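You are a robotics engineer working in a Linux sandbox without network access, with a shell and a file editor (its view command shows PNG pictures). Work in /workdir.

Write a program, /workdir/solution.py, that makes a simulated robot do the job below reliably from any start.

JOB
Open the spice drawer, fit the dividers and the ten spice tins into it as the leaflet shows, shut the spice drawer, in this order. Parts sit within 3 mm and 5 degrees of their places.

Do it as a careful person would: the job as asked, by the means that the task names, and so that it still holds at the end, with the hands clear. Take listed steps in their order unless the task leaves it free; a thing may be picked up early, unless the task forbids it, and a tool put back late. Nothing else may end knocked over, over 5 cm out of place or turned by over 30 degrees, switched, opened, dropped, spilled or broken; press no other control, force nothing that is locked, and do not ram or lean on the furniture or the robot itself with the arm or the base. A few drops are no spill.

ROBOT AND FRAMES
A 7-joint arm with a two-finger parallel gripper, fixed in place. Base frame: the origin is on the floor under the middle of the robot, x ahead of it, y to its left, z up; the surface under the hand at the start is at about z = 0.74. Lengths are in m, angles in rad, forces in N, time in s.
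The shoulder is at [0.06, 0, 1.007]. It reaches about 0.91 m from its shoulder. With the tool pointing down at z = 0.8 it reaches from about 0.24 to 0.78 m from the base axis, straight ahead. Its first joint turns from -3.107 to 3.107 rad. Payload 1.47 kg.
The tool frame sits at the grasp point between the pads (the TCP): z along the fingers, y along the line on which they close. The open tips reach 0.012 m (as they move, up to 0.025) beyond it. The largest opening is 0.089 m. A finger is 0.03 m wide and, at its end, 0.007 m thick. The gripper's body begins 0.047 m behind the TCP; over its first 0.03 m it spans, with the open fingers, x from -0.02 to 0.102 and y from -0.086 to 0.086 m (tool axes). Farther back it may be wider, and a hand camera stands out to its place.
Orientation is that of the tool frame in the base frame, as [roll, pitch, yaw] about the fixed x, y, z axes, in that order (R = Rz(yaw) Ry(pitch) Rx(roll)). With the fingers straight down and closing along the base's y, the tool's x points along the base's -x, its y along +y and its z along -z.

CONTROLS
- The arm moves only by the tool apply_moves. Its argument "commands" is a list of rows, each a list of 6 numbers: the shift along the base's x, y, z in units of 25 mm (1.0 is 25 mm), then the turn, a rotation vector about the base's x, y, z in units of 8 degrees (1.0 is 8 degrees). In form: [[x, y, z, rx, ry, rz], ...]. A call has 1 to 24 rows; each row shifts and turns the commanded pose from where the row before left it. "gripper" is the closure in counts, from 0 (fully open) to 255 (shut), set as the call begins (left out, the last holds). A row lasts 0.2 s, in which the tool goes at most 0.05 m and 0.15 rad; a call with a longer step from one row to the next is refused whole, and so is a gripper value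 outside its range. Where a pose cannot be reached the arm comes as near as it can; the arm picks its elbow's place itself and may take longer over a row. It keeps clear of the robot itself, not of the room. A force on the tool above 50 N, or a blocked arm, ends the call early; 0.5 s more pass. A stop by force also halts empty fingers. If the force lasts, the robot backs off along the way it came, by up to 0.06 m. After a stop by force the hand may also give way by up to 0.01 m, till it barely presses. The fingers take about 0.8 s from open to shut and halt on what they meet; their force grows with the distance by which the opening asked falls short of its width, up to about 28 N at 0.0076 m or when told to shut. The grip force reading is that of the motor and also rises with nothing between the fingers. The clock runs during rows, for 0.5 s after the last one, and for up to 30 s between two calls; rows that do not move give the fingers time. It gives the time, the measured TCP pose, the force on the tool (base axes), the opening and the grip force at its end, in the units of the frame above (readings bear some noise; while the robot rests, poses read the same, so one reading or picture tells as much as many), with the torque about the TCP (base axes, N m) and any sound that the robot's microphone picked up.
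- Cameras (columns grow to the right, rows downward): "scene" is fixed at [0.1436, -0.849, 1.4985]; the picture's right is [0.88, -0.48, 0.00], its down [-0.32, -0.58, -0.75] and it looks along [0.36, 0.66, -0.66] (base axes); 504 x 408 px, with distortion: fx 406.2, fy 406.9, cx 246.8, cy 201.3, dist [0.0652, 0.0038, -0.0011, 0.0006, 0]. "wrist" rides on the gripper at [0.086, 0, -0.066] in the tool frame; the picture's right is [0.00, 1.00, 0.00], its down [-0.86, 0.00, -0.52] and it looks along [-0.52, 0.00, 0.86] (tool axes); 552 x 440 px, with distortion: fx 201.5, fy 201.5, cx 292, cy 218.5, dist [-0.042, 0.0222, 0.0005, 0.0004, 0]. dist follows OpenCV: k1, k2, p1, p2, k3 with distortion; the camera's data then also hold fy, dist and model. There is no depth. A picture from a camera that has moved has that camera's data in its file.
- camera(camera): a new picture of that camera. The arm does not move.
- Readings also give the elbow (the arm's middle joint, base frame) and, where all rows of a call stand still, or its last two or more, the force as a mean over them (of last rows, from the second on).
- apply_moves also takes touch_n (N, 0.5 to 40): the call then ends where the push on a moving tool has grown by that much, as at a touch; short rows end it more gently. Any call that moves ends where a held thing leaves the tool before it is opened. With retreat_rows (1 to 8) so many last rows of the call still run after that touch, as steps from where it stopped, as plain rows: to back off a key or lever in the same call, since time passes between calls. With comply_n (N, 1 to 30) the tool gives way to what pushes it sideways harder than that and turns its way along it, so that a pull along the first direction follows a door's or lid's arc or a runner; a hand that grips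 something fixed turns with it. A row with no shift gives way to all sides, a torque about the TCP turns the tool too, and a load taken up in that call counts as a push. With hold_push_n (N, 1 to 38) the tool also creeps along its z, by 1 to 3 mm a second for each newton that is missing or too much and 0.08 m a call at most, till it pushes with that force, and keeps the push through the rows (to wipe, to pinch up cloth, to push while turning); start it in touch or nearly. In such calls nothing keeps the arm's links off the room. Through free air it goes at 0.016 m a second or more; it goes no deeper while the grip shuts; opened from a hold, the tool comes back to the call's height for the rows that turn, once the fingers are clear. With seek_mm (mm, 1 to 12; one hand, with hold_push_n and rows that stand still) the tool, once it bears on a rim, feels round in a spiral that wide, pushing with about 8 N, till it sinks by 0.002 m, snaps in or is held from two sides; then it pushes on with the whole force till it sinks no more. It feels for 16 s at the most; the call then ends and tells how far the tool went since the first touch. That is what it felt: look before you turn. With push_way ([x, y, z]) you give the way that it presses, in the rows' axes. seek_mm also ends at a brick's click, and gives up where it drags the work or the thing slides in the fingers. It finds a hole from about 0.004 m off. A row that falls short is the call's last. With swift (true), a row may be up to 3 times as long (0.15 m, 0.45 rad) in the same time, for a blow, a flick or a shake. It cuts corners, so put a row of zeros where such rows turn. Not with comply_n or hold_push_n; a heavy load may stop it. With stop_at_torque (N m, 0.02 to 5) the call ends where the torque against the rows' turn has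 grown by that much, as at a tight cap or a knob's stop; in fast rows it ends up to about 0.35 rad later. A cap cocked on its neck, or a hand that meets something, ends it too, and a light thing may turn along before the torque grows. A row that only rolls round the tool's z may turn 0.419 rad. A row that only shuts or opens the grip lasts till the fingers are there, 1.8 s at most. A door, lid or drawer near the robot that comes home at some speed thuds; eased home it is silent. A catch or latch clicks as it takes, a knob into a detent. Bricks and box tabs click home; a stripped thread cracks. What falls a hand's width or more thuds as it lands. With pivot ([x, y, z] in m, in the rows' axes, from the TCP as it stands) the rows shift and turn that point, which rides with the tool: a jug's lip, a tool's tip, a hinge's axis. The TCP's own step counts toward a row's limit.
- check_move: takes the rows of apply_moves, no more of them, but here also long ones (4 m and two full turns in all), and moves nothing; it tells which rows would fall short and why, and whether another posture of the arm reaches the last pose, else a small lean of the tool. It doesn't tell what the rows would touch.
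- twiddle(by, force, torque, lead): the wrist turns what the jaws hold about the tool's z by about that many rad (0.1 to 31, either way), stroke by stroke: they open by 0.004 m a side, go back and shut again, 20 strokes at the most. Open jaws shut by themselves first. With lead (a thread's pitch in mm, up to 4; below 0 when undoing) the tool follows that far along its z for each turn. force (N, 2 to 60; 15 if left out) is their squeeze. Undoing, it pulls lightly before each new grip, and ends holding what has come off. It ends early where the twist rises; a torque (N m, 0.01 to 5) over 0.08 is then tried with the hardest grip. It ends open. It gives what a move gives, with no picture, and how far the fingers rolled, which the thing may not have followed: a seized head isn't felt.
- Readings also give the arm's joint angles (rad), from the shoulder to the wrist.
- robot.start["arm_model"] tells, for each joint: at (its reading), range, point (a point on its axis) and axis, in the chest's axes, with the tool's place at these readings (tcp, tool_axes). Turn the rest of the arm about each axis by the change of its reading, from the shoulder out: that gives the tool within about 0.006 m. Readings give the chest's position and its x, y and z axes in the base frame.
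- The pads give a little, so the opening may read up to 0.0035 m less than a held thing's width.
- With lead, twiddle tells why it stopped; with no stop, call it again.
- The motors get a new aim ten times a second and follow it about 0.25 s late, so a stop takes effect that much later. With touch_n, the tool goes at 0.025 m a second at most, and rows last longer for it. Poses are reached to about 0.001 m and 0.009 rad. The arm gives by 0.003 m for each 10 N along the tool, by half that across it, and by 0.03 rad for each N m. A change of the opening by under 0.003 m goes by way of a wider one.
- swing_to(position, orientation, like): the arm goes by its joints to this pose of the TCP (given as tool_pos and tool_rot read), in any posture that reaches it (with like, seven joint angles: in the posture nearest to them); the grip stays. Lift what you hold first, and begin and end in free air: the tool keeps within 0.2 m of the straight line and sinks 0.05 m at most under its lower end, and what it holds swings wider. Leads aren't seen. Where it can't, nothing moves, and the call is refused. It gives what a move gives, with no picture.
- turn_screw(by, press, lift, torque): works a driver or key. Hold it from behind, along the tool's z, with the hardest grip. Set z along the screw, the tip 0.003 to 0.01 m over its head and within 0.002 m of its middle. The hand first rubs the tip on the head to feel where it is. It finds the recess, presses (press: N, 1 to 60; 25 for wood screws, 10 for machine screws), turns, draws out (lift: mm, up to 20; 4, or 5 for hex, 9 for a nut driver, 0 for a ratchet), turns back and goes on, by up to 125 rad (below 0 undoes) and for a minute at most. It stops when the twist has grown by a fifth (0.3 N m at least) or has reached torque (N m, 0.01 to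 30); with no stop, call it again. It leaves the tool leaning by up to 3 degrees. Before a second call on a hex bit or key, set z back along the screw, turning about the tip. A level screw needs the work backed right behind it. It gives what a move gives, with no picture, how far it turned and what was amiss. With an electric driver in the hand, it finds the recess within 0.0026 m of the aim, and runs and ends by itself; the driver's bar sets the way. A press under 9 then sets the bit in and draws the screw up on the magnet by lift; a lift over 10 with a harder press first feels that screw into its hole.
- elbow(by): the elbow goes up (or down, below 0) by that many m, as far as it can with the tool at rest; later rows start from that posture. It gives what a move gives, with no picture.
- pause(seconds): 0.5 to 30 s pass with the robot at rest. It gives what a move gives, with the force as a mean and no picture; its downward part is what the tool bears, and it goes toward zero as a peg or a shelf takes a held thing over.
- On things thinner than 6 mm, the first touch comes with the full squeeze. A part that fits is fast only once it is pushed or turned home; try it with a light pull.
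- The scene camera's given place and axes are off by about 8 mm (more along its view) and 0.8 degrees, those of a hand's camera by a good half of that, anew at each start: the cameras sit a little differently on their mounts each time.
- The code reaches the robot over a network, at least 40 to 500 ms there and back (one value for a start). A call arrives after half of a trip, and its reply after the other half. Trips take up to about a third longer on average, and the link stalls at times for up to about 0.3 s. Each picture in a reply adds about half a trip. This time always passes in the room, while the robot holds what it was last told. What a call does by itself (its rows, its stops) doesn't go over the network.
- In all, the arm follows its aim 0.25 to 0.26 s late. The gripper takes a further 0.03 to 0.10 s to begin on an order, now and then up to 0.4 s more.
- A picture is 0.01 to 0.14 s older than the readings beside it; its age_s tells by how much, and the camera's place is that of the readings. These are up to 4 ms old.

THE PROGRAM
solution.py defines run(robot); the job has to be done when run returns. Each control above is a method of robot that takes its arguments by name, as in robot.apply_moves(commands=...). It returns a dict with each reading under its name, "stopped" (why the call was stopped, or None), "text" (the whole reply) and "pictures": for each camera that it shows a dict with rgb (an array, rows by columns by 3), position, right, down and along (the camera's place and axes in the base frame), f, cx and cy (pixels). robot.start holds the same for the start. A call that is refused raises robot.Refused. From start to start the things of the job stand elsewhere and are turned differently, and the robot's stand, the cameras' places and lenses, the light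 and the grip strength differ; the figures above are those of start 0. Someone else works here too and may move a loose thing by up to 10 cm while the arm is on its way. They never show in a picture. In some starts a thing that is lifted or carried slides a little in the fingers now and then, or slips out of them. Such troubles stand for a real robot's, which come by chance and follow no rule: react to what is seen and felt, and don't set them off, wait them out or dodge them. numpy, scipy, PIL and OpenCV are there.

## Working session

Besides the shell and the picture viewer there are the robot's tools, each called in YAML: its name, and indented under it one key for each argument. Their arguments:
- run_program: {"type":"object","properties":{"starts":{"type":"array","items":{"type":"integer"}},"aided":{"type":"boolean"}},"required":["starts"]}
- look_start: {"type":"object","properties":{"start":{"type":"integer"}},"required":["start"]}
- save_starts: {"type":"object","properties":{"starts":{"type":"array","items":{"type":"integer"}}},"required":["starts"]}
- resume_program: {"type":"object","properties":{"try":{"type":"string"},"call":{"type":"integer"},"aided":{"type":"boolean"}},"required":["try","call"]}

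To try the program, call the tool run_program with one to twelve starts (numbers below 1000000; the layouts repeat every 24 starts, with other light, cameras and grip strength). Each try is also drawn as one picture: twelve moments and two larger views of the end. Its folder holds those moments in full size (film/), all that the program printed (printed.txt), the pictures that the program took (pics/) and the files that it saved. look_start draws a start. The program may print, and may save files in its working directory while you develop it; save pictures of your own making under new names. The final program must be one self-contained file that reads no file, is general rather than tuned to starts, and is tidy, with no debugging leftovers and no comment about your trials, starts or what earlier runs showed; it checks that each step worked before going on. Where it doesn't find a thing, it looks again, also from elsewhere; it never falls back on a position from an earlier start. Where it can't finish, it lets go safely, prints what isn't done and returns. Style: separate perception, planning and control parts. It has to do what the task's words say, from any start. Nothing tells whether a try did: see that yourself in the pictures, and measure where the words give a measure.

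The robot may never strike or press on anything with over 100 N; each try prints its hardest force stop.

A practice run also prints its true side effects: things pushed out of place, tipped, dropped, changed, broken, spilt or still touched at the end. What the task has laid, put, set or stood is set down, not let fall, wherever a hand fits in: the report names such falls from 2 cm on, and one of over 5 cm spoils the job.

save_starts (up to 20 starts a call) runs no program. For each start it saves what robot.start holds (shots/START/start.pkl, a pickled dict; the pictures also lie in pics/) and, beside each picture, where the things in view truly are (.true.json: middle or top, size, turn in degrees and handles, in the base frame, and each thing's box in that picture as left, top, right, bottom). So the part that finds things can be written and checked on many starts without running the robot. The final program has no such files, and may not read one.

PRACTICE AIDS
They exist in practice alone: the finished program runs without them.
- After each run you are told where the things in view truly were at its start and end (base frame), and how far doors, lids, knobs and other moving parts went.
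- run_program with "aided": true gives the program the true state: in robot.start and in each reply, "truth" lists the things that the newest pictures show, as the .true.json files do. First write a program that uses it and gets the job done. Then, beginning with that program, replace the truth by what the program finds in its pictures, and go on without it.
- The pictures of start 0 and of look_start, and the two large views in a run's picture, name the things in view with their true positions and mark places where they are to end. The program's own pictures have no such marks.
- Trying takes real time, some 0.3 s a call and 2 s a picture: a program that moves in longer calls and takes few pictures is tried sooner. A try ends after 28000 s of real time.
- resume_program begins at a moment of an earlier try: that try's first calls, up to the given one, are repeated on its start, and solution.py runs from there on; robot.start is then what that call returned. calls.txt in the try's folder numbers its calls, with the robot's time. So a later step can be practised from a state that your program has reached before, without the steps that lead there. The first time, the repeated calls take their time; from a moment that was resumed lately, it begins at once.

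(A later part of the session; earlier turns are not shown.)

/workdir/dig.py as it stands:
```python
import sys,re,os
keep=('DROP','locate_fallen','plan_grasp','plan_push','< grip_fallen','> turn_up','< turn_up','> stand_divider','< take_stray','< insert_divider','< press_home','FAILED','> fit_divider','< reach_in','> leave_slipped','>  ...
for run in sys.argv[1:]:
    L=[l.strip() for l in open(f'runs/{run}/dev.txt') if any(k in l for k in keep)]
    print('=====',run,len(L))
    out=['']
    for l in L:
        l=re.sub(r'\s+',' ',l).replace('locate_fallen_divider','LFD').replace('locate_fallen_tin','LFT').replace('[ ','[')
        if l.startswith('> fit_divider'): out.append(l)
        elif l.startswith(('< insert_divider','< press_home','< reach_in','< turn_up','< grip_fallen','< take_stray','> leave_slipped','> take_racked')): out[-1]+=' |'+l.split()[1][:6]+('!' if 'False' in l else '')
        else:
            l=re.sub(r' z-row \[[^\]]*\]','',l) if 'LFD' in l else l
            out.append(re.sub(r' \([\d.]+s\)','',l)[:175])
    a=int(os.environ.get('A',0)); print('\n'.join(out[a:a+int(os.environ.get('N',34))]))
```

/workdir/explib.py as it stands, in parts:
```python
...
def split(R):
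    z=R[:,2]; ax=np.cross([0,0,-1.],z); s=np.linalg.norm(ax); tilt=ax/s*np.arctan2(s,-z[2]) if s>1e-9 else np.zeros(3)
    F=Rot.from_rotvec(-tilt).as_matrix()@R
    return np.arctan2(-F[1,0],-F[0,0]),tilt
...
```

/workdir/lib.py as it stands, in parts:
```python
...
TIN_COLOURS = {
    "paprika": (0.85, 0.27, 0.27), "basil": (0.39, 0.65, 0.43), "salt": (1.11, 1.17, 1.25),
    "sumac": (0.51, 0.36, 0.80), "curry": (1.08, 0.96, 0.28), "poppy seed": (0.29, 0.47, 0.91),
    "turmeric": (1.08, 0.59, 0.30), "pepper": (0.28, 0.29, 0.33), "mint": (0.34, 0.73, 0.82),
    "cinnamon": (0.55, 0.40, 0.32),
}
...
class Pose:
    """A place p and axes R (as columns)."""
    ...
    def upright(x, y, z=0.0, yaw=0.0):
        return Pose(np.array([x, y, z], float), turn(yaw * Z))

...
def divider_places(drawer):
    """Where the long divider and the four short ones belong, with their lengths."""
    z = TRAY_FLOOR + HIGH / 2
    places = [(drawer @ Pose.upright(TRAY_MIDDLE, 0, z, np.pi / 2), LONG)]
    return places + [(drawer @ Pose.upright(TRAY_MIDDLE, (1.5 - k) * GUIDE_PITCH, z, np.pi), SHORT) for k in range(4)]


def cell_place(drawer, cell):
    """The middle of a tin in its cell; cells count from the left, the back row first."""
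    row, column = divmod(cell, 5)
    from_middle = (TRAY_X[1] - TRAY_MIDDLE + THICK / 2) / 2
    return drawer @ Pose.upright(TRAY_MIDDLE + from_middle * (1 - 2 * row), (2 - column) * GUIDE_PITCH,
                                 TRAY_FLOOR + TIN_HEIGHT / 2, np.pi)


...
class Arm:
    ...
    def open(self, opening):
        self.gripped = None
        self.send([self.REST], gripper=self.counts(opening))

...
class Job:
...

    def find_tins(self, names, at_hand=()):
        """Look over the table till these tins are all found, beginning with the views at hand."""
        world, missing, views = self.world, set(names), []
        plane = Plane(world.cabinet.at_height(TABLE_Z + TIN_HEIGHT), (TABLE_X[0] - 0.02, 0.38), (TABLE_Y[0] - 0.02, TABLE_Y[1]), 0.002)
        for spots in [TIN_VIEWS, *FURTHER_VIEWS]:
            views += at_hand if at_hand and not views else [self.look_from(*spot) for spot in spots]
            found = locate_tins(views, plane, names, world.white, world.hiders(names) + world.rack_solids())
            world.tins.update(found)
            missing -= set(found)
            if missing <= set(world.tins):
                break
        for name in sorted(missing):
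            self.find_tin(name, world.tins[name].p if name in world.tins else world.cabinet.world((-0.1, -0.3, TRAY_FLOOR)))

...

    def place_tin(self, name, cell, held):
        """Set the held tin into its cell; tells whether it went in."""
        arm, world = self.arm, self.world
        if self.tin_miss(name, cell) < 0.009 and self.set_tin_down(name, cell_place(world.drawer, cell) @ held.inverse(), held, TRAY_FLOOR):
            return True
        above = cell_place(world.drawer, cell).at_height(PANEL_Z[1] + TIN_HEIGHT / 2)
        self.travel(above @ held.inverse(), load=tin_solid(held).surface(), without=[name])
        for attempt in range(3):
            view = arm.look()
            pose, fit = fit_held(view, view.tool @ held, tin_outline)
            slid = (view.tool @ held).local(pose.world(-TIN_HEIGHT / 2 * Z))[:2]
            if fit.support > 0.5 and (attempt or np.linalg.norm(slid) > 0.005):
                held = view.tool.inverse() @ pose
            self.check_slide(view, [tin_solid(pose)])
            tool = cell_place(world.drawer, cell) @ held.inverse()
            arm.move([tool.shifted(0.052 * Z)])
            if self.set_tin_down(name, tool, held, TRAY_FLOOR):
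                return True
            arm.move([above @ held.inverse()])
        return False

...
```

run_program:
  starts: [141,142,144,145,146,147,148,149,150,151,152,153]
  aided: true

```text
start 141: the program ran to its end; ended at 768 s after 408 calls; force stops 0; side effects: none; picture: runs/018_start141/film.png
truly, at the start (base frame, m): spice drawer middle [0.648, 0.08, 0.781], slid to 0.0 (shut 0.0, open 0.175); long divider middle [0.527, 0.465, 0.768], turned -25.0 degrees; short divider middle [0.51, 0.427, 0.768], turned -25.0 degrees; short divider middle [0.492, 0.389, 0.768], turned -25.0 degrees; short divider middle [0.474, 0.351, 0.768], turned -25.0 degrees; short divider middle [0.457, 0.313, 0.768], turned -25.0 degrees; paprika tin middle [0.461, -0.048, 0.77], turned 161.0 degrees; basil tin middle [0.462, 0.035, 0.77], turned 172.0 degrees; salt tin middle [0.424, -0.15, 0.77], turned 45.0 degrees; sumac tin middle [0.442, -0.233, 0.77], turned -104.0 degrees; curry tin middle [0.585, -0.429, 0.77], turned 59.0 degrees; poppy seed tin middle [0.504, -0.148, 0.77], turned 44.0 degrees; turmeric tin middle [0.37, -0.335, 0.77], turned -141.0 degrees; pepper tin middle [0.403, -0.444, 0.77], turned 35.0 degrees; mint tin middle [0.536, -0.298, 0.77], turned 48.0 degrees; cinnamon tin middle [0.608, -0.186, 0.77], turned 56.0 degrees
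truly, at the end (base frame, m): spice drawer middle [0.648, 0.08, 0.781], slid to -0.0 (shut 0.0, open 0.175); divider rack middle [0.49, 0.388, 0.75], turned -114.0 degrees; leaflet middle [0.83, 0.506, 0.873], turned -83.0 degrees
truly, parts that move: spice drawer slides from 0 (shut) to 175 (open) mm: 0 at the start, 0 to 175 on the way, -0 at the end
Done: look over the table
Done: clear the drawer's way
Done: open the drawer
Done: fit the dividers
Done: fit the tins
Done: shut the drawer
Done: put the rack back
calls 408

start 142: the program ran to its end; ended at 780 s after 419 calls; force stops 0; side effects: none; picture: runs/018_start142/film.png
truly, at the start (base frame, m): spice drawer middle [0.648, 0.08, 0.781], slid to 0.0 (shut 0.0, open 0.175); long divider middle [0.485, 0.528, 0.768], turned -4.0 degrees; short divider middle [0.482, 0.486, 0.768], turned -4.0 degrees; short divider middle [0.479, 0.444, 0.768], turned -4.0 degrees; short divider middle [0.477, 0.402, 0.768], turned -4.0 degrees; short divider middle [0.474, 0.36, 0.768], turned -4.0 degrees; paprika tin middle [0.542, -0.451, 0.77], turned 34.0 degrees; basil tin middle [0.682, -0.207, 0.77], turned 97.0 degrees; salt tin middle [0.409, -0.353, 0.77], turned 158.0 degrees; sumac tin middle [0.518, -0.151, 0.77], turned 132.0 degrees; curry tin middle [0.38, -0.052, 0.77], turned 116.0 degrees; poppy seed tin middle [0.541, -0.228, 0.77], turned 105.0 degrees; turmeric tin middle [0.321, -0.308, 0.77], turned 62.0 degrees; pepper tin middle [0.43, -0.261, 0.77], turned 68.0 degrees; mint tin middle [0.545, -0.33, 0.77], turned -120.0 degrees; cinnamon tin middle [0.393, -0.456, 0.77], turned -66.0 degrees
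truly, at the end (base frame, m): spice drawer middle [0.648, 0.08, 0.781], slid to -0.0 (shut 0.0, open 0.175); divider rack middle [0.479, 0.443, 0.75], turned -93.0 degrees; leaflet middle [0.818, 0.505, 0.873], turned -95.0 degrees
truly, parts that move: spice drawer slides from 0 (shut) to 175 (open) mm: 0 at the start, 0 to 175 on the way, -0 at the end
Done: look over the table
Done: clear the drawer's way
Done: open the drawer
Done: fit the dividers
Done: fit the tins
Done: shut the drawer
Done: put the rack back
calls 419

start 144: the program ran to its end; ended at 1051 s after 497 calls; force stops 0; side effects: none; picture: runs/018_start144/film.png
truly, at the start (base frame, m): spice drawer middle [0.698, -0.07, 0.781], slid to 0.0 (shut 0.0, open 0.175); long divider middle [0.519, 0.369, 0.768], turned -26.0 degrees; short divider middle [0.501, 0.331, 0.768], turned -26.0 degrees; short divider middle [0.483, 0.293, 0.768], turned -26.0 degrees; short divider middle [0.465, 0.255, 0.768], turned -26.0 degrees; short divider middle [0.447, 0.217, 0.768], turned -26.0 degrees; paprika tin middle [0.439, -0.053, 0.77], turned 43.0 degrees; basil tin middle [0.497, -0.48, 0.77], turned -6.0 degrees; salt tin middle [0.568, -0.375, 0.77], turned -175.0 degrees; sumac tin middle [0.816, -0.407, 0.77], turned -45.0 degrees; curry tin middle [0.472, -0.166, 0.77], turned 40.0 degrees; poppy seed tin middle [0.444, -0.343, 0.77], turned -164.0 degrees; turmeric tin middle [0.663, -0.535, 0.77], turned 93.0 degrees; pepper tin middle [0.447, -0.267, 0.77], turned -113.0 degrees; mint tin middle [0.411, -0.54, 0.77], turned -148.0 degrees; cinnamon tin middle [0.672, -0.372, 0.77], turned 156.0 degrees
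truly, at the end (base frame, m): spice drawer middle [0.698, -0.07, 0.781], slid to -0.0 (shut 0.0, open 0.175); divider rack middle [0.483, 0.293, 0.75], turned -115.0 degrees; leaflet middle [0.857, 0.365, 0.873], turned -88.0 degrees
truly, parts that move: spice drawer slides from 0 (shut) to 175 (open) mm: 0 at the start, 0 to 175 on the way, -0 at the end
Done: look over the table
Done: clear the drawer's way
Done: open the drawer
Done: fit the dividers
Done: fit the tins
Done: shut the drawer
Done: put the rack back
calls 497

start 145: the program ran to its end; ended at 734 s after 392 calls; force stops 0; side effects: none; picture: runs/018_start145/film.png
truly, at the start (base frame, m): spice drawer middle [0.648, 0.08, 0.781], slid to 0.0 (shut 0.0, open 0.175); long divider middle [0.524, 0.501, 0.768], turned -18.0 degrees; short divider middle [0.511, 0.461, 0.768], turned -18.0 degrees; short divider middle [0.498, 0.421, 0.768], turned -18.0 degrees; short divider middle [0.484, 0.381, 0.768], turned -18.0 degrees; short divider middle [0.471, 0.341, 0.768], turned -18.0 degrees; paprika tin middle [0.515, -0.228, 0.77], turned -178.0 degrees; basil tin middle [0.472, 0.077, 0.77], turned 153.0 degrees; salt tin middle [0.361, 0.098, 0.77], turned -64.0 degrees; sumac tin middle [0.413, -0.127, 0.77], turned -69.0 degrees; curry tin middle [0.704, -0.225, 0.77], turned -109.0 degrees; poppy seed tin middle [0.385, -0.394, 0.77], turned -156.0 degrees; turmeric tin middle [0.551, -0.091, 0.77], turned 10.0 degrees; pepper tin middle [0.386, -0.284, 0.77], turned -55.0 degrees; mint tin middle [0.531, -0.363, 0.77], turned -148.0 degrees; cinnamon tin middle [0.366, 0.006, 0.77], turned -52.0 degrees
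truly, at the end (base frame, m): spice drawer middle [0.648, 0.08, 0.781], slid to 0.0001 (shut 0.0, open 0.175); divider rack middle [0.498, 0.422, 0.75], turned -108.0 degrees; leaflet middle [0.861, 0.509, 0.873], turned -90.0 degrees
truly, parts that move: spice drawer slides from 0 (shut) to 175 (open) mm: 0 at the start, 0 to 175 on the way, 0.1 at the end
Done: look over the table
Done: clear the drawer's way
Done: open the drawer
Done: fit the dividers
Done: fit the tins
Done: shut the drawer
Done: put the rack back
calls 392

start 146: the program ran to its end; ended at 956 s after 462 calls; force stops 0; side effects: none; picture: runs/018_start146/film.png
truly, at the start (base frame, m): spice drawer middle [0.698, 0.03, 0.781], slid to 0.0 (shut 0.0, open 0.175); long divider middle [0.549, 0.418, 0.768], turned 20.0 degrees; short divider middle [0.563, 0.378, 0.768], turned 20.0 degrees; short divider middle [0.578, 0.339, 0.768], turned 20.0 degrees; short divider middle [0.592, 0.299, 0.768], turned 20.0 degrees; short divider middle [0.607, 0.26, 0.768], turned 20.0 degrees; paprika tin middle [0.575, -0.072, 0.77], turned 61.0 degrees; basil tin middle [0.538, -0.384, 0.77], turned -70.0 degrees; salt tin middle [0.4, -0.015, 0.77], turned -95.0 degrees; sumac tin middle [0.458, -0.37, 0.77], turned -68.0 degrees; curry tin middle [0.505, -0.157, 0.77], turned -125.0 degrees; poppy seed tin middle [0.762, -0.212, 0.77], turned 111.0 degrees; turmeric tin middle [0.413, -0.152, 0.77], turned -44.0 degrees; pepper tin middle [0.609, -0.162, 0.77], turned 21.0 degrees; mint tin middle [0.501, -0.474, 0.77], turned -141.0 degrees; cinnamon tin middle [0.571, 0.086, 0.77], turned 172.0 degrees
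truly, at the end (base frame, m): spice drawer middle [0.698, 0.03, 0.781], slid to 0.0 (shut 0.0, open 0.175); divider rack middle [0.574, 0.335, 0.75], turned -70.0 degrees; leaflet middle [0.861, 0.46, 0.873], turned -89.0 degrees
truly, parts that move: spice drawer slides from 0 (shut) to 175 (open) mm: 0 at the start, 0 to 175 on the way, 0 at the end
Done: look over the table
Done: clear the drawer's way
Done: open the drawer
Done: fit the dividers
Done: fit the tins
Done: shut the drawer
Done: put the rack back
calls 462

start 147: the program ran to its end; ended at 748 s after 388 calls; force stops 0; side effects: none; picture: runs/018_start147/film.png
truly, at the start (base frame, m): spice drawer middle [0.648, 0.18, 0.781], slid to 0.0 (shut 0.0, open 0.175); long divider middle [0.479, 0.556, 0.768], turned -26.0 degrees; short divider middle [0.461, 0.518, 0.768], turned -26.0 degrees; short divider middle [0.443, 0.48, 0.768], turned -26.0 degrees; short divider middle [0.425, 0.443, 0.768], turned -26.0 degrees; short divider middle [0.406, 0.405, 0.768], turned -26.0 degrees; paprika tin middle [0.665, -0.074, 0.77], turned 75.0 degrees; basil tin middle [0.66, -0.269, 0.77], turned -88.0 degrees; salt tin middle [0.453, 0.171, 0.77], turned -158.0 degrees; sumac tin middle [0.375, 0.259, 0.77], turned 120.0 degrees; curry tin middle [0.407, -0.081, 0.77], turned -155.0 degrees; poppy seed tin middle [0.559, -0.039, 0.77], turned 173.0 degrees; turmeric tin middle [0.361, -0.187, 0.77], turned 76.0 degrees; pepper tin middle [0.432, 0.042, 0.77], turned 163.0 degrees; mint tin middle [0.484, -0.055, 0.77], turned -85.0 degrees; cinnamon tin middle [0.677, -0.152, 0.77], turned 110.0 degrees
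truly, at the end (base frame, m): spice drawer middle [0.648, 0.18, 0.781], slid to 0.0 (shut 0.0, open 0.175); divider rack middle [0.441, 0.479, 0.75], turned -115.0 degrees
truly, parts that move: spice drawer slides from 0 (shut) to 175 (open) mm: 0 at the start, 0 to 175 on the way, 0 at the end
Done: look over the table
Done: clear the drawer's way
Done: open the drawer
Done: fit the dividers
Done: fit the tins
Done: shut the drawer
Done: put the rack back
calls 388

start 148: the program ran to its end; ended at 1351 s after 507 calls; force stops 0; side effects: none; picture: runs/018_start148/film.png
truly, at the start (base frame, m): spice drawer middle [0.648, 0.08, 0.781], slid to 0.0 (shut 0.0, open 0.175); long divider middle [0.504, 0.445, 0.768], turned -14.0 degrees; short divider middle [0.494, 0.404, 0.768], turned -14.0 degrees; short divider middle [0.484, 0.363, 0.768], turned -14.0 degrees; short divider middle [0.474, 0.322, 0.768], turned -14.0 degrees; short divider middle [0.464, 0.281, 0.768], turned -14.0 degrees; paprika tin middle [0.507, 0.055, 0.77], turned -153.0 degrees; basil tin middle [0.582, -0.431, 0.77], turned -122.0 degrees; salt tin middle [0.438, 0.162, 0.77], turned -159.0 degrees; sumac tin middle [0.407, -0.266, 0.77], turned -25.0 degrees; curry tin middle [0.501, -0.372, 0.77], turned -171.0 degrees; poppy seed tin middle [0.581, -0.355, 0.77], turned 178.0 degrees; turmeric tin middle [0.351, 0.04, 0.77], turned 177.0 degrees; pepper tin middle [0.573, -0.143, 0.77], turned 81.0 degrees; mint tin middle [0.66, -0.299, 0.77], turned 97.0 degrees; cinnamon tin middle [0.443, -0.178, 0.77], turned 75.0 degrees
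truly, at the end (base frame, m): spice drawer middle [0.478, 0.08, 0.781], slid to 0.1702 (shut 0.0, open 0.175); long divider middle [0.511, 0.08, 0.782], turned -90.0 degrees; short divider middle [0.623, 0.001, 0.874], turned -90.0 degrees; short divider middle [0.47, 0.395, 0.768], turned -13.0 degrees; short divider middle [0.51, 0.176, 0.782], turned 0.0 degrees; short divider middle [0.51, 0.112, 0.782], turned 0.0 degrees; paprika tin middle [0.518, -0.19, 0.77], turned -167.0 degrees; basil tin middle [0.582, -0.431, 0.77], turned -122.0 degrees; salt tin middle [0.347, 0.26, 0.77], turned -140.0 degrees; sumac tin middle [0.407, -0.266, 0.77], turned -25.0 degrees; curry tin middle [0.501, -0.372, 0.77], turned -171.0 degrees; poppy seed tin middle [0.581, -0.355, 0.77], turned 178.0 degrees; turmeric tin middle [0.367, -0.129, 0.77], turned 147.0 degrees; pepper tin middle [0.573, -0.143, 0.77], turned 81.0 degrees; mint tin middle [0.66, -0.299, 0.77], turned 97.0 degrees; cinnamon tin middle [0.443, -0.178, 0.77], turned 75.0 degrees
truly, parts that move: spice drawer slides from 0 (shut) to 175 (open) mm: 0 at the start, 0 to 175 on the way, 170.2 at the end
Done: look over the table
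Done: clear the drawer's way
Done: open the drawer
Stopped: dev time limit. Not done: fit the dividers; fit the tins; shut the drawer; put the rack back
calls 507

start 149: the program ran to its end; ended at 777 s after 419 calls; force stops 0; side effects: none; picture: runs/018_start149/film.png
truly, at the start (base frame, m): spice drawer middle [0.648, 0.08, 0.781], slid to 0.0 (shut 0.0, open 0.175); long divider middle [0.487, 0.432, 0.768], turned 4.0 degrees; short divider middle [0.49, 0.39, 0.768], turned 4.0 degrees; short divider middle [0.493, 0.348, 0.768], turned 4.0 degrees; short divider middle [0.496, 0.306, 0.768], turned 4.0 degrees; short divider middle [0.499, 0.264, 0.768], turned 4.0 degrees; paprika tin middle [0.494, 0.123, 0.77], turned 42.0 degrees; basil tin middle [0.396, -0.091, 0.77], turned -86.0 degrees; salt tin middle [0.764, -0.158, 0.77], turned 79.0 degrees; sumac tin middle [0.484, -0.139, 0.77], turned 101.0 degrees; curry tin middle [0.611, -0.179, 0.77], turned 180.0 degrees; poppy seed tin middle [0.537, -0.267, 0.77], turned 33.0 degrees; turmeric tin middle [0.35, -0.19, 0.77], turned 117.0 degrees; pepper tin middle [0.704, -0.291, 0.77], turned 102.0 degrees; mint tin middle [0.448, -0.318, 0.77], turned -121.0 degrees; cinnamon tin middle [0.451, 0.031, 0.77], turned -98.0 degrees
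truly, at the end (base frame, m): spice drawer middle [0.648, 0.08, 0.781], slid to -0.0 (shut 0.0, open 0.175); divider rack middle [0.489, 0.349, 0.75], turned -86.0 degrees; leaflet middle [0.863, 0.502, 0.873], turned -90.0 degrees
truly, parts that move: spice drawer slides from 0 (shut) to 175 (open) mm: 0 at the start, 0 to 175 on the way, -0 at the end
Done: look over the table
Done: clear the drawer's way
Done: open the drawer
Done: fit the dividers
Done: fit the tins
Done: shut the drawer
Done: put the rack back
calls 419

start 150: the program ran to its end; ended at 1020 s after 512 calls; force stops 0; side effects: none; picture: runs/018_start150/film.png
truly, at the start (base frame, m): spice drawer middle [0.402, 0.515, 0.781], slid to 0.0 (shut 0.0, open 0.175); long divider middle [-0.019, 0.75, 0.768], turned 60.0 degrees; short divider middle [0.018, 0.729, 0.768], turned 60.0 degrees; short divider middle [0.054, 0.708, 0.768], turned 60.0 degrees; short divider middle [0.09, 0.686, 0.768], turned 60.0 degrees; short divider middle [0.126, 0.665, 0.768], turned 60.0 degrees; paprika tin middle [0.56, 0.056, 0.77], turned -133.0 degrees; basil tin middle [0.591, 0.239, 0.77], turned 83.0 degrees; salt tin middle [0.459, 0.297, 0.77], turned -134.0 degrees; sumac tin middle [0.235, 0.331, 0.77], turned -101.0 degrees; curry tin middle [0.691, 0.275, 0.77], turned 34.0 degrees; poppy seed tin middle [0.73, 0.121, 0.77], turned 108.0 degrees; turmeric tin middle [0.51, 0.164, 0.77], turned -8.0 degrees; pepper tin middle [0.394, 0.146, 0.77], turned 58.0 degrees; mint tin middle [0.609, -0.04, 0.77], turned -96.0 degrees; cinnamon tin middle [0.254, 0.461, 0.77], turned 108.0 degrees
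truly, at the end (base frame, m): spice drawer middle [0.402, 0.515, 0.781], slid to 0.0001 (shut 0.0, open 0.175); divider rack middle [0.054, 0.708, 0.75], turned -30.0 degrees; leaflet middle [0.259, 0.967, 0.873], turned -43.0 degrees
truly, parts that move: spice drawer slides from 0 (shut) to 175 (open) mm: 0 at the start, 0 to 175 on the way, 0.1 at the end
Done: look over the table
Done: clear the drawer's way
Done: open the drawer
Done: fit the dividers
Done: fit the tins
Done: shut the drawer
Done: put the rack back
calls 512

start 151: the program ran to its end; ended at 990 s after 469 calls; force stops 0; side effects: none; picture: runs/018_start151/film.png
truly, at the start (base frame, m): spice drawer middle [0.472, 0.444, 0.781], slid to 0.0 (shut 0.0, open 0.175); long divider middle [0.037, 0.631, 0.768], turned 67.0 degrees; short divider middle [0.076, 0.615, 0.768], turned 67.0 degrees; short divider middle [0.114, 0.599, 0.768], turned 67.0 degrees; short divider middle [0.153, 0.582, 0.768], turned 67.0 degrees; short divider middle [0.192, 0.566, 0.768], turned 67.0 degrees; paprika tin middle [0.453, 0.185, 0.77], turned -34.0 degrees; basil tin middle [0.686, -0.024, 0.77], turned 3.0 degrees; salt tin middle [0.338, 0.36, 0.77], turned 99.0 degrees; sumac tin middle [0.72, 0.111, 0.77], turned 62.0 degrees; curry tin middle [0.714, 0.219, 0.77], turned 55.0 degrees; poppy seed tin middle [0.711, 0.315, 0.77], turned -51.0 degrees; turmeric tin middle [0.445, 0.087, 0.77], turned -98.0 degrees; pepper tin middle [0.53, 0.219, 0.77], turned -113.0 degrees; mint tin middle [0.572, -0.001, 0.77], turned 165.0 degrees; cinnamon tin middle [0.591, 0.126, 0.77], turned -38.0 degrees
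truly, at the end (base frame, m): spice drawer middle [0.472, 0.444, 0.781], slid to -0.0 (shut 0.0, open 0.175); divider rack middle [0.114, 0.599, 0.75], turned -23.0 degrees; leaflet middle [0.267, 0.845, 0.873], turned -43.0 degrees
truly, parts that move: spice drawer slides from 0 (shut) to 175 (open) mm: 0 at the start, 0 to 175 on the way, -0 at the end
Done: look over the table
Done: clear the drawer's way
Done: open the drawer
Done: fit the dividers
Done: fit the tins
Done: shut the drawer
Done: put the rack back
calls 469

start 152: the program ran to its end; ended at 1236 s after 555 calls; force stops 0; side effects: none; picture: runs/018_start152/film.png
truly, at the start (base frame, m): spice drawer middle [0.698, -0.02, 0.781], slid to 0.0 (shut 0.0, open 0.175); long divider middle [0.527, 0.296, 0.768], turned -1.0 degrees; short divider middle [0.526, 0.254, 0.768], turned -1.0 degrees; short divider middle [0.526, 0.212, 0.768], turned -1.0 degrees; short divider middle [0.525, 0.17, 0.768], turned -1.0 degrees; short divider middle [0.525, 0.128, 0.768], turned -1.0 degrees; paprika tin middle [0.692, -0.465, 0.77], turned 115.0 degrees; basil tin middle [0.411, -0.476, 0.77], turned 26.0 degrees; salt tin middle [0.573, -0.526, 0.77], turned -103.0 degrees; sumac tin middle [0.628, -0.295, 0.77], turned 72.0 degrees; curry tin middle [0.558, -0.039, 0.77], turned -56.0 degrees; poppy seed tin middle [0.585, -0.414, 0.77], turned 102.0 degrees; turmeric tin middle [0.541, -0.209, 0.77], turned -34.0 degrees; pepper tin middle [0.428, -0.162, 0.77], turned 107.0 degrees; mint tin middle [0.543, -0.295, 0.77], turned -71.0 degrees; cinnamon tin middle [0.452, -0.244, 0.77], turned -88.0 degrees
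truly, at the end (base frame, m): spice drawer middle [0.698, -0.02, 0.781], slid to 0.0 (shut 0.0, open 0.175); divider rack middle [0.525, 0.211, 0.75], turned -90.0 degrees; leaflet middle [0.848, 0.399, 0.873], turned -94.0 degrees
truly, parts that move: spice drawer slides from 0 (shut) to 175 (open) mm: 0 at the start, 0 to 175 on the way, 0 at the end
Done: look over the table
Done: clear the drawer's way
Done: open the drawer
Done: fit the dividers
Done: fit the tins
Done: shut the drawer
Done: put the rack back
calls 555

start 153: the program ran to its end; ended at 1039 s after 502 calls; force stops 0; side effects: none; picture: runs/018_start153/film.png
truly, at the start (base frame, m): spice drawer middle [0.331, 0.585, 0.781], slid to 0.0 (shut 0.0, open 0.175); long divider middle [-0.013, 0.733, 0.768], turned 34.0 degrees; short divider middle [0.011, 0.698, 0.768], turned 34.0 degrees; short divider middle [0.035, 0.663, 0.768], turned 34.0 degrees; short divider middle [0.058, 0.629, 0.768], turned 34.0 degrees; short divider middle [0.082, 0.594, 0.768], turned 34.0 degrees; paprika tin middle [0.562, 0.401, 0.77], turned 24.0 degrees; basil tin middle [0.255, 0.292, 0.77], turned 65.0 degrees; salt tin middle [0.513, 0.281, 0.77], turned -161.0 degrees; sumac tin middle [0.432, 0.246, 0.77], turned -140.0 degrees; curry tin middle [0.674, 0.256, 0.77], turned 128.0 degrees; poppy seed tin middle [0.659, 0.149, 0.77], turned -45.0 degrees; turmeric tin middle [0.197, 0.352, 0.77], turned 168.0 degrees; pepper tin middle [0.456, 0.117, 0.77], turned 138.0 degrees; mint tin middle [0.523, 0.045, 0.77], turned 89.0 degrees; cinnamon tin middle [0.186, 0.541, 0.77], turned -16.0 degrees
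truly, at the end (base frame, m): spice drawer middle [0.331, 0.585, 0.781], slid to -0.0 (shut 0.0, open 0.175); divider rack middle [0.03, 0.662, 0.75], turned -55.0 degrees
truly, parts that move: spice drawer slides from 0 (shut) to 175 (open) mm: 0 at the start, 0 to 175 on the way, -0 at the end
Done: look over the table
Done: clear the drawer's way
Done: open the drawer
Done: fit the dividers
Done: fit the tins
Done: shut the drawer
Done: put the rack back
calls 502
```

```bash
cd /workdir && cat > fin.py <<'EOF'
import sys,re,numpy as np
from lib import *
for f in sys.argv[1:]:
    L=[l for l in open(f+'/dev.txt') if l.startswith('FINAL')]
    if not L: continue
    D=Pose.upright(0,0); names=list(TIN_COLOURS); T=[];V=[];tilt=0
    for l in L[-15:]:
        m=re.match(r'FINAL (.*) \[(.*)\] (\S+) (\S+)',l); p=np.array(m[2].split(),float); tilt=max(tilt,float(m[3]))
        if 'tin' in m[1]: T.append(p-cell_place(D,names.index(m[1][:-4])).p*1e3)
        else: V.append(min((p-q.p*1e3 for q,_ in divider_places(D)),key=np.linalg.norm))
    # the mean of the dividers' x shows the error of the program's own drawer frame
    T,V=np.array(T),np.array(V); b=np.array([V[:,0].mean(),0,0])
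    txt=open(f+'/dev.txt').read()
    print(f.rstrip('/')[5:],len(L),f'bias {b[0]:.1f} div max {np.linalg.norm(V,axis=1).max():.1f} tin max {np.linalg.norm(T,axis=1).max():.1f} (less bias {np.linalg.norm(T-b,axis=1).max():.1f}) tilt {tilt:.0f}','slips',txt.count('> leave_slipped'),'fit_tin',txt.count('> fit_tin '),'place_tin',txt.count('> place_tin'),'insert',txt.count('> insert_div'),'find_tin',txt.count('> find_tin '))
EOF
python fin.py runs/018*; A=0 N=50 python dig.py 018_start148
```

```text
018_start141 15 bias -0.0 div max 1.3 tin max 1.4 (less bias 1.4) tilt 0 slips 1 fit_tin 10 place_tin 12 insert 5 find_tin 1
018_start142 15 bias 1.0 div max 1.3 tin max 2.4 (less bias 1.9) tilt 0 slips 2 fit_tin 10 place_tin 12 insert 5 find_tin 3
018_start144 15 bias 0.5 div max 1.1 tin max 1.8 (less bias 2.0) tilt 0 slips 3 fit_tin 10 place_tin 12 insert 5 find_tin 4
018_start145 15 bias 0.4 div max 1.2 tin max 2.1 (less bias 2.2) tilt 0 slips 0 fit_tin 10 place_tin 10 insert 5 find_tin 0
018_start146 15 bias 0.7 div max 1.6 tin max 1.5 (less bias 1.5) tilt 0 slips 1 fit_tin 10 place_tin 11 insert 5 find_tin 1
018_start147 15 bias 0.5 div max 0.9 tin max 2.1 (less bias 1.9) tilt 0 slips 0 fit_tin 10 place_tin 10 insert 5 find_tin 0
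018_start149 15 bias 0.5 div max 0.9 tin max 1.6 (less bias 1.6) tilt 0 slips 0 fit_tin 10 place_tin 10 insert 5 find_tin 2
018_start150 15 bias 1.3 div max 2.1 tin max 2.5 (less bias 2.2) tilt 0 slips 2 fit_tin 10 place_tin 11 insert 6 find_tin 1
018_start151 15 bias 1.3 div max 2.0 tin max 1.8 (less bias 2.0) tilt 0 slips 3 fit_tin 10 place_tin 12 insert 5 find_tin 3
018_start152 15 bias 1.0 div max 1.7 tin max 2.2 (less bias 1.7) tilt 0 slips 6 fit_tin 10 place_tin 14 insert 5 find_tin 5
018_start153 15 bias 0.3 div max 1.2 tin max 2.0 (less bias 2.0) tilt 0 slips 0 fit_tin 12 place_tin 12 insert 5 find_tin 2
===== 018_start148 106

> drag_rack P[470.9 396.4 0. ]y-13.3 #23
> fit_dividers #88
> fit_divider 0 #88 |take_r |insert |press_
> fit_divider 1 #107 |take_r |insert |press_
> fit_divider 2 #126 |take_r |insert |press_
> fit_divider 3 #144 |take_r
= LFD True P[479.4 435.5 769.9]y167.8 err[-0.6 -1.5 1.9] true [(-13.0, 0, [0.748, 0.788])]
= plan_grasp w6 o20 P[491.3 432.9 795.6]y-12.2 in part [-12.2 0. 25.7] lean [-0. -0. 0.] cost 0.06 |reach_ |grip_f
> stand_divider P[-11.1 0. 24.8]y180.0 0.1210 #158
= LFD True P[620.4 -0.3 873.6]y-90.4 err[-0.6 -1.3 -0.4] true [(90.0, 0, [0.854, 0.894])]
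= plan_grasp w6 o28 P[623.6 -1.3 899.1]y89.6 in part [0. 0. 25.7] lean [2.1 7.2 -0. ] cost 0.00 |reach_ |grip_f
> stand_divider P[0.5 -0. 24.6]y-180.0 0.1210 #177
= LFD True P[621.9 0.6 876.6]y-89.8 err[-0.1 -0.4 2.6] true [(-90.0, 0, [0.854, 0.894])]
= plan_grasp w6 o28 P[625. 1.7 902. ]y90.2 in part [-0. 0. 25.7] lean [-2.6 7.1 0. ] cost 0.00 |reach_ |grip_f
> stand_divider P[0.5 -0. 24.6]y-180.0 0.1210 #197
= LFD True P[620.3 0.9 875. ]y90.8 err[-0.7 -0.1 1. ] true [(90.0, 0, [0.854, 0.894])]
= plan_grasp w6 o28 P[624.4 1.5 900.3]y-89.2 in part [0. 0. 25.7] lean [-1.3 9.2 0. ] cost 0.00 |reach_ |grip_f
> stand_divider P[-0.9 -0. 25.8]y-180.0 0.1210 #217
= LFD True P[621.8 0.6 876.3]y-90.3 err[-0.2 -0.4 2.3] true [(90.0, 0, [0.854, 0.894])]
= plan_grasp w6 o28 P[624.9 0.1 901.8]y89.7 in part [0. 0. 25.7] lean [1. 7.1 -0. ] cost 0.00 |reach_ |grip_f
> stand_divider P[-0.1 0. 24.8]y180.0 0.1210 #237
= LFD True P[622.4 0.2 876.2]y90.1 err[-0.6 -0.8 2.2] true [(90.0, 0, [0.854, 0.894])]
= plan_grasp w6 o20 P[625.6 0.1 901.6]y-89.9 in part [-0. 0. 25.7] lean [0.2 7. -0. ] cost 0.00 |reach_ |grip_f
> stand_divider P[0.3 0. 25.5]y-180.0 0.1210 #256
= LFD True P[621.3 2.4 874.8]y-90.1 err[-0.7 0.4 0.8] true [(90.0, 0, [0.854, 0.894])]
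= plan_grasp w6 o20 P[624.4 2. 900.2]y89.9 in part [0. 0. 25.7] lean [0.9 7.1 -0. ] cost 0.00 |reach_ |grip_f
> stand_divider P[-0.2 0. 25.9]y180.0 0.1210 #275
= LFD True P[621.5 0.7 874.9]y90.5 err[-0.5 0.7 0.9] true [(90.0, 0, [0.854, 0.894])]
= plan_grasp w6 o20 P[624.6 0.5 900.4]y-89.5 in part [0. 0. 25.7] lean [0.4 6.9 -0. ] cost 0.00 |reach_ |grip_f
> stand_divider P[-0.1 0. 26. ]y180.0 0.1210 #294
= LFD True P[622.4 0.8 875.5]y-90.1 err[0.4 -0.2 1.5] true [(-90.0, 0, [0.854, 0.894])]
= plan_grasp w6 o28 P[625.6 0.7 900.9]y89.9 in part [-0. -0. 25.7] lean [0.4 7.1 -0. ] cost 0.00 |reach_ |grip_f
> stand_divider P[0.1 -0. 24.6]y-180.0 0.1210 #315
= LFD True P[623. -0.3 876.2]y90.0 err[-0. -0.3 2.2] true [(90.0, 0, [0.854, 0.894])]
= plan_grasp w6 o20 P[626.2 -0.6 901.7]y-90.0 in part [-0. 0. 25.7] lean [0.7 7.2 -0. ] cost 0.00 |reach_ |grip_f
> stand_divider P[-0.3 0. 24.8]y180.0 0.1210 #337
= LFD True P[622. 1. 875.4]y-90.4 err[0. 0. 1.4] true [(-90.0, 0, [0.854, 0.894])]
= plan_grasp w6 o20 P[625.2 0.1 900.8]y89.6 in part [0. 0. 25.7] lean [2.1 7.1 -0. ] cost 0.00 |reach_ |grip_f
> stand_divider P[-0.6 -0. 25.8]y-180.0 0.1210 #359
= LFD True P[622.3 0.7 875.8]y90.0 err[-0.7 -0.3 1.8] true [(90.0, 0, [0.854, 0.894])]
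= plan_grasp w6 o28 P[626.3 -0.8 901.1]y-90.0 in part [-0. 0. 25.7] lean [3.3 9. -0. ] cost 0.00 |reach_ |grip_f
> stand_divider P[0.1 -0. 26. ]y180.0 0.1210 #382
= LFD True P[621.3 1.4 874.5]y-90.2 err[-0.7 -0.6 0.5] true [(-90.0, 0, [0.854, 0.894])]
= plan_grasp w6 o28 P[624.4 0.7 899.9]y89.8 in part [-0. 0. 25.7] lean [1.6 7.1 -0. ] cost 0.00 |reach_ |grip_f
> stand_divider P[-0.3 -0. 25.3]y-180.0 0.1210 #401
= LFD True P[622.3 0.5 875.4]y90.2 err[-0.7 -0.5 1.4] true [(90.0, 0, [0.854, 0.894])]
= plan_grasp w6 o20 P[625.5 0.5 900.9]y-89.8 in part [-0. 0. 25.7] lean [-0.1 7.1 0. ] cost 0.00 |reach_ |grip_f
> stand_divider P[-0.5 0. 25.5]y180.0 0.1210 #422
= LFD True P[620.1 -1.1 874.8]y-90.1 err[-0.9 -1.1 0.8] true [(-90.0, 0, [0.854, 0.894])]
```

```bash
cd /workdir; wc -l src/*.py; grep -n "def " src/c_plan.py src/e_job.py | head -150
```

```text
   304 src/a_base.py
   741 src/b_see.py
   586 src/c_plan.py
   120 src/d_control.py
   699 src/e_job.py
   139 src/z_dev.py
  2589 total
src/c_plan.py:15:    def solid(self):
src/c_plan.py:31:    def drawer(self):
src/c_plan.py:34:    def rack_solids(self):
src/c_plan.py:39:    def fitted_solids(self):
src/c_plan.py:42:    def stray_solids(self, without=()):
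src/c_plan.py:45:    def tin_solids(self, without=()):
src/c_plan.py:48:    def hiders(self, without=()):
src/c_plan.py:52:    def backdrop(self, part):
src/c_plan.py:60:    def obstacles(self, without=()):
src/c_plan.py:64:    def solids(self, without=()):
src/c_plan.py:67:    def in_tray(self, pose):
src/c_plan.py:71:    def blocks_tray(self, stray):
src/c_plan.py:76:    def move_drawer(self, slide):
src/c_plan.py:77:        def carried(pose):
src/c_plan.py:85:    def opened(self):
src/c_plan.py:89:def surroundings(cabinet):
src/c_plan.py:101:    def __init__(self, solids, margin):
src/c_plan.py:107:    def cells(self, points):
src/c_plan.py:110:    def headroom(self, points):
src/c_plan.py:120:def wrist_joints(tool):
src/c_plan.py:128:def within_reach(tool):
src/c_plan.py:132:def wrist_is_free(tool):
src/c_plan.py:141:def drawn_in(tool):
src/c_plan.py:149:def hand_points(opening):
src/c_plan.py:155:def pad_points(opening):
src/c_plan.py:159:def arm_points(tool, opening):
src/c_plan.py:167:def hand_angles(tool):
src/c_plan.py:174:def twist(tool):
src/c_plan.py:179:def suits_arm(tool, most_twist=1.9):
src/c_plan.py:184:def way_between(start, goal, stride):
src/c_plan.py:194:def sagging(held):
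src/c_plan.py:199:def plan_route(start, goal, opening, obstacles, load=np.zeros((0, 3))):
src/c_plan.py:210:def viewpoints_round(point, obstacles, spin=0.0):
src/c_plan.py:217:def search_points(world, near):
src/c_plan.py:224:def viewpoint(point, yaw):
src/c_plan.py:242:def first_clear(candidates, opening, obstacles):
src/c_plan.py:253:def has_way(tool, opening, solids, room=0.001):
src/c_plan.py:259:def pinch(top, yaw, lean, depth, width, roll=0.0):
src/c_plan.py:265:def yaws_about(point):
src/c_plan.py:270:def is_upright(pose):
src/c_plan.py:274:def upright_tin_grasp(world, name):
src/c_plan.py:284:def any_tin_grasp(world, name):
src/c_plan.py:298:def handle_grasp(cabinet, slide):
src/c_plan.py:307:def drawer_sweep(cabinet):
src/c_plan.py:316:def blocks_drawer(cabinet, points, margin=0.007):
src/c_plan.py:320:def tins_to_move(world):
src/c_plan.py:327:def parking_places(world, name):
src/c_plan.py:340:def righting_lean(axis):
src/c_plan.py:345:def resting_tilts(held):
src/c_plan.py:352:def can_be_righted(pose, obstacles):
src/c_plan.py:357:def plan_parking(world, name, held, taken):
src/c_plan.py:371:def divider_grasp(pose, length, obstacles, depths=(DIVIDER_GRIP, SHALLOW_GRIP)):
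src/c_plan.py:383:def racked_grasp(world, slot, **options):
src/c_plan.py:388:def stray_grasp(world, stray):
src/c_plan.py:395:def rack_grasp(rack):
src/c_plan.py:401:def rack_places(world, clear_of=()):
src/c_plan.py:415:def plan_rack_place(world):
src/c_plan.py:424:def plan_rack_retreat(world, stray):
src/c_plan.py:450:def is_standing(pose):
src/c_plan.py:454:def sits_in(pose, place):
src/c_plan.py:460:def variations(*sizes, count):
src/c_plan.py:465:def grasps_on_divider(solid):
src/c_plan.py:478:def grasps_on_tin(solid):
src/c_plan.py:492:def clear_grasps(grasps, solid, obstacles, chance=0.0):
src/c_plan.py:507:def plan_grasp(solid, obstacles, setbacks=0):
src/c_plan.py:513:def pushes_on(solid, way):
src/c_plan.py:525:def plan_push(solid, obstacles):
src/c_plan.py:530:    def hindered(stroke):
src/c_plan.py:548:def squared_up(held, width):
src/c_plan.py:557:def abreast(cabinet, limit):
src/c_plan.py:562:def ledge_place(world, length, held):
src/c_plan.py:569:def ledge_grasp(world, place):
src/c_plan.py:578:def standing_place(world, length, held):
src/e_job.py:16:    def __init__(self, robot):
src/e_job.py:25:    def travel(self, goal, opening=None, load=np.zeros((0, 3)), without=()):
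src/e_job.py:36:    def rise(self, by, stride=None):
src/e_job.py:39:    def go_home(self):
src/e_job.py:43:    def look_with(self, tool):
src/e_job.py:47:    def look_from(self, x, y, z, yaw):
src/e_job.py:50:    def look_round(self, point, spin):
src/e_job.py:53:    def take(self, grasp, width, opening, tolerance=0.0015):
src/e_job.py:69:    def find_cabinet(self):
src/e_job.py:92:    def read_leaflet(self):
src/e_job.py:102:    def spot_rack(self, view, near=None):
src/e_job.py:114:    def find_rack(self):
src/e_job.py:120:    def look_at_rack(self):
src/e_job.py:125:    def find_tins(self, names, at_hand=()):
src/e_job.py:139:    def spot_tin(self, name, within):
src/e_job.py:149:    def search(self, locate, near, what):
src/e_job.py:163:    def find_tin(self, name, near):
src/e_job.py:167:        def locate(views, point):
src/e_job.py:177:    def find_stray(self, stray):
src/e_job.py:179:        def locate(views, point):
src/e_job.py:186:    def check_slide(self, view, solids=()):
src/e_job.py:192:    def look_at_drawer(self):
src/e_job.py:197:    def leave_slipped(self):
src/e_job.py:203:    def reach_in(self, grasp):
src/e_job.py:212:    def grip_fallen(self, solid, grasp):
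src/e_job.py:222:    def shift_fallen(self, solid, obstacles):
src/e_job.py:232:    def lift_out(self):
src/e_job.py:242:    def drag_rack(self, goal, tolerance=0.01):
src/e_job.py:261:    def make_way(self):
src/e_job.py:278:    def return_rack(self):
src/e_job.py:283:    def slide_drawer(self, slide):
src/e_job.py:303:    def open_drawer(self):
src/e_job.py:315:    def keep_drawer_open(self):
src/e_job.py:321:    def shut_drawer(self):
src/e_job.py:332:    def take_standing(self, planned, expected, length, view, without=()):
src/e_job.py:342:    def take_racked(self, slot):
src/e_job.py:359:    def stand_divider(self, held, length):
src/e_job.py:374:    def turn_up(self, held, length):
src/e_job.py:397:    def right_divider(self, stray, grasp):
src/e_job.py:407:    def free_divider(self, stray):
src/e_job.py:415:    def take_stray(self, stray, planned):
src/e_job.py:426:    def fetch_divider(self, length):
src/e_job.py:449:    def see_held_divider(self, held, length):
src/e_job.py:457:    def ease_in(self, held):
src/e_job.py:472:    def insert_divider(self, index, held):
src/e_job.py:477:        def tool_for(foot):
src/e_job.py:495:    def press_home(self, place):
src/e_job.py:509:    def fit_divider(self, index):
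src/e_job.py:539:    def take_tin(self, name, choose_grasp):
src/e_job.py:559:    def set_tin_down(self, name, tool, held, floor):
src/e_job.py:573:    def lay_tin_aside(self, name, held):
src/e_job.py:585:    def park_tin(self, name, setbacks=0):
src/e_job.py:606:    def place_tin(self, name, cell, held):
src/e_job.py:627:    def tin_miss(self, name, cell):
src/e_job.py:630:    def fit_tin(self, name, cell):
src/e_job.py:645:    def tin_stays(self, name, cell):
src/e_job.py:652:    def survey(self):
src/e_job.py:663:    def fit_dividers(self):
src/e_job.py:667:    def fit_tins(self):
src/e_job.py:678:    def withdraw(self):
src/e_job.py:688:def run(robot):
```

```bash
cd /workdir; grep -n "LFD\|locate_fallen" runs/018_start148/dev.txt | head -40; A=130 N=60 python dig.py 018_start148 | cut -c1-220
```

```text
268:      = locate_fallen_divider True P[479.4 435.5 769.9]y167.8 z-row [ -0.   0. 100.] err[-0.6 -1.5  1.9] true [(-13.0, 0, [0.748, 0.788])] (11.0s)
293:      = locate_fallen_divider True P[620.4  -0.3 873.6]y-90.4 z-row [ -3.6 -12.5  99.2] err[-0.6 -1.3 -0.4] true [(90.0, 0, [0.854, 0.894])] (8.4s)
318:      = locate_fallen_divider True P[621.9   0.6 876.6]y-89.8 z-row [  4.6 -12.3  99.1] err[-0.1 -0.4  2.6] true [(-90.0, 0, [0.854, 0.894])] (8.6s)
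343:      = locate_fallen_divider True P[620.3   0.9 875. ]y90.8 z-row [-2.1 16.1 98.7] err[-0.7 -0.1  1. ] true [(90.0, 0, [0.854, 0.894])] (9.2s)
367:      = locate_fallen_divider True P[621.8   0.6 876.3]y-90.3 z-row [ -1.7 -12.3  99.2] err[-0.2 -0.4  2.3] true [(90.0, 0, [0.854, 0.894])] (8.3s)
393:      = locate_fallen_divider True P[622.4   0.2 876.2]y90.1 z-row [ 0.4 12.2 99.3] err[-0.6 -0.8  2.2] true [(90.0, 0, [0.854, 0.894])] (8.3s)
417:      = locate_fallen_divider True P[621.3   2.4 874.8]y-90.1 z-row [ -1.6 -12.3  99.2] err[-0.7  0.4  0.8] true [(90.0, 0, [0.854, 0.894])] (8.3s)
442:      = locate_fallen_divider True P[621.5   0.7 874.9]y90.5 z-row [ 0.9 12.1 99.3] err[-0.5  0.7  0.9] true [(90.0, 0, [0.854, 0.894])] (9.0s)
468:      = locate_fallen_divider True P[622.4   0.8 875.5]y-90.1 z-row [ -0.6 -12.3  99.2] err[ 0.4 -0.2  1.5] true [(-90.0, 0, [0.854, 0.894])] (8.5s)
492:      = locate_fallen_divider True P[623.   -0.3 876.2]y90.0 z-row [ 1.2 12.5 99.2] err[-0.  -0.3  2.2] true [(90.0, 0, [0.854, 0.894])] (9.0s)
518:      = locate_fallen_divider True P[622.    1.  875.4]y-90.4 z-row [ -3.5 -12.3  99.2] err[0.  0.  1.4] true [(-90.0, 0, [0.854, 0.894])] (9.2s)
545:      = locate_fallen_divider True P[622.3   0.7 875.8]y90.0 z-row [ 5.9 15.7 98.6] err[-0.7 -0.3  1.8] true [(90.0, 0, [0.854, 0.894])] (9.7s)
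572:      = locate_fallen_divider True P[621.3   1.4 874.5]y-90.2 z-row [ -2.9 -12.3  99.2] err[-0.7 -0.6  0.5] true [(-90.0, 0, [0.854, 0.894])] (8.0s)
596:      = locate_fallen_divider True P[622.3   0.5 875.4]y90.2 z-row [-0.1 12.3 99.2] err[-0.7 -0.5  1.4] true [(90.0, 0, [0.854, 0.894])] (8.0s)
621:      = locate_fallen_divider True P[620.1  -1.1 874.8]y-90.1 z-row [ -0.7 -12.5  99.2] err[-0.9 -1.1  0.8] true [(-90.0, 0, [0.854, 0.894])] (7.6s)
646:      = locate_fallen_divider True P[621.3   0.4 875.1]y-89.5 z-row [  0.7 -12.1  99.3] err[-0.7 -0.6  1.1] true [(-90.0, 0, [0.854, 0.894])] (7.5s)
670:      = locate_fallen_divider True P[621.9   1.8 876.3]y-90.0 z-row [ -0.4 -12.3  99.2] err[-0.1 -0.2  2.3] true [(-90.0, 0, [0.854, 0.894])] (7.9s)
696:      = locate_fallen_divider True P[621.2   2.  876.3]y91.0 z-row [-1.8 12.5 99.2] err[ 0.2 -0.   2.3] true [(-90.0, 0, [0.854, 0.894])] (8.5s)
===== 018_start148 106
```

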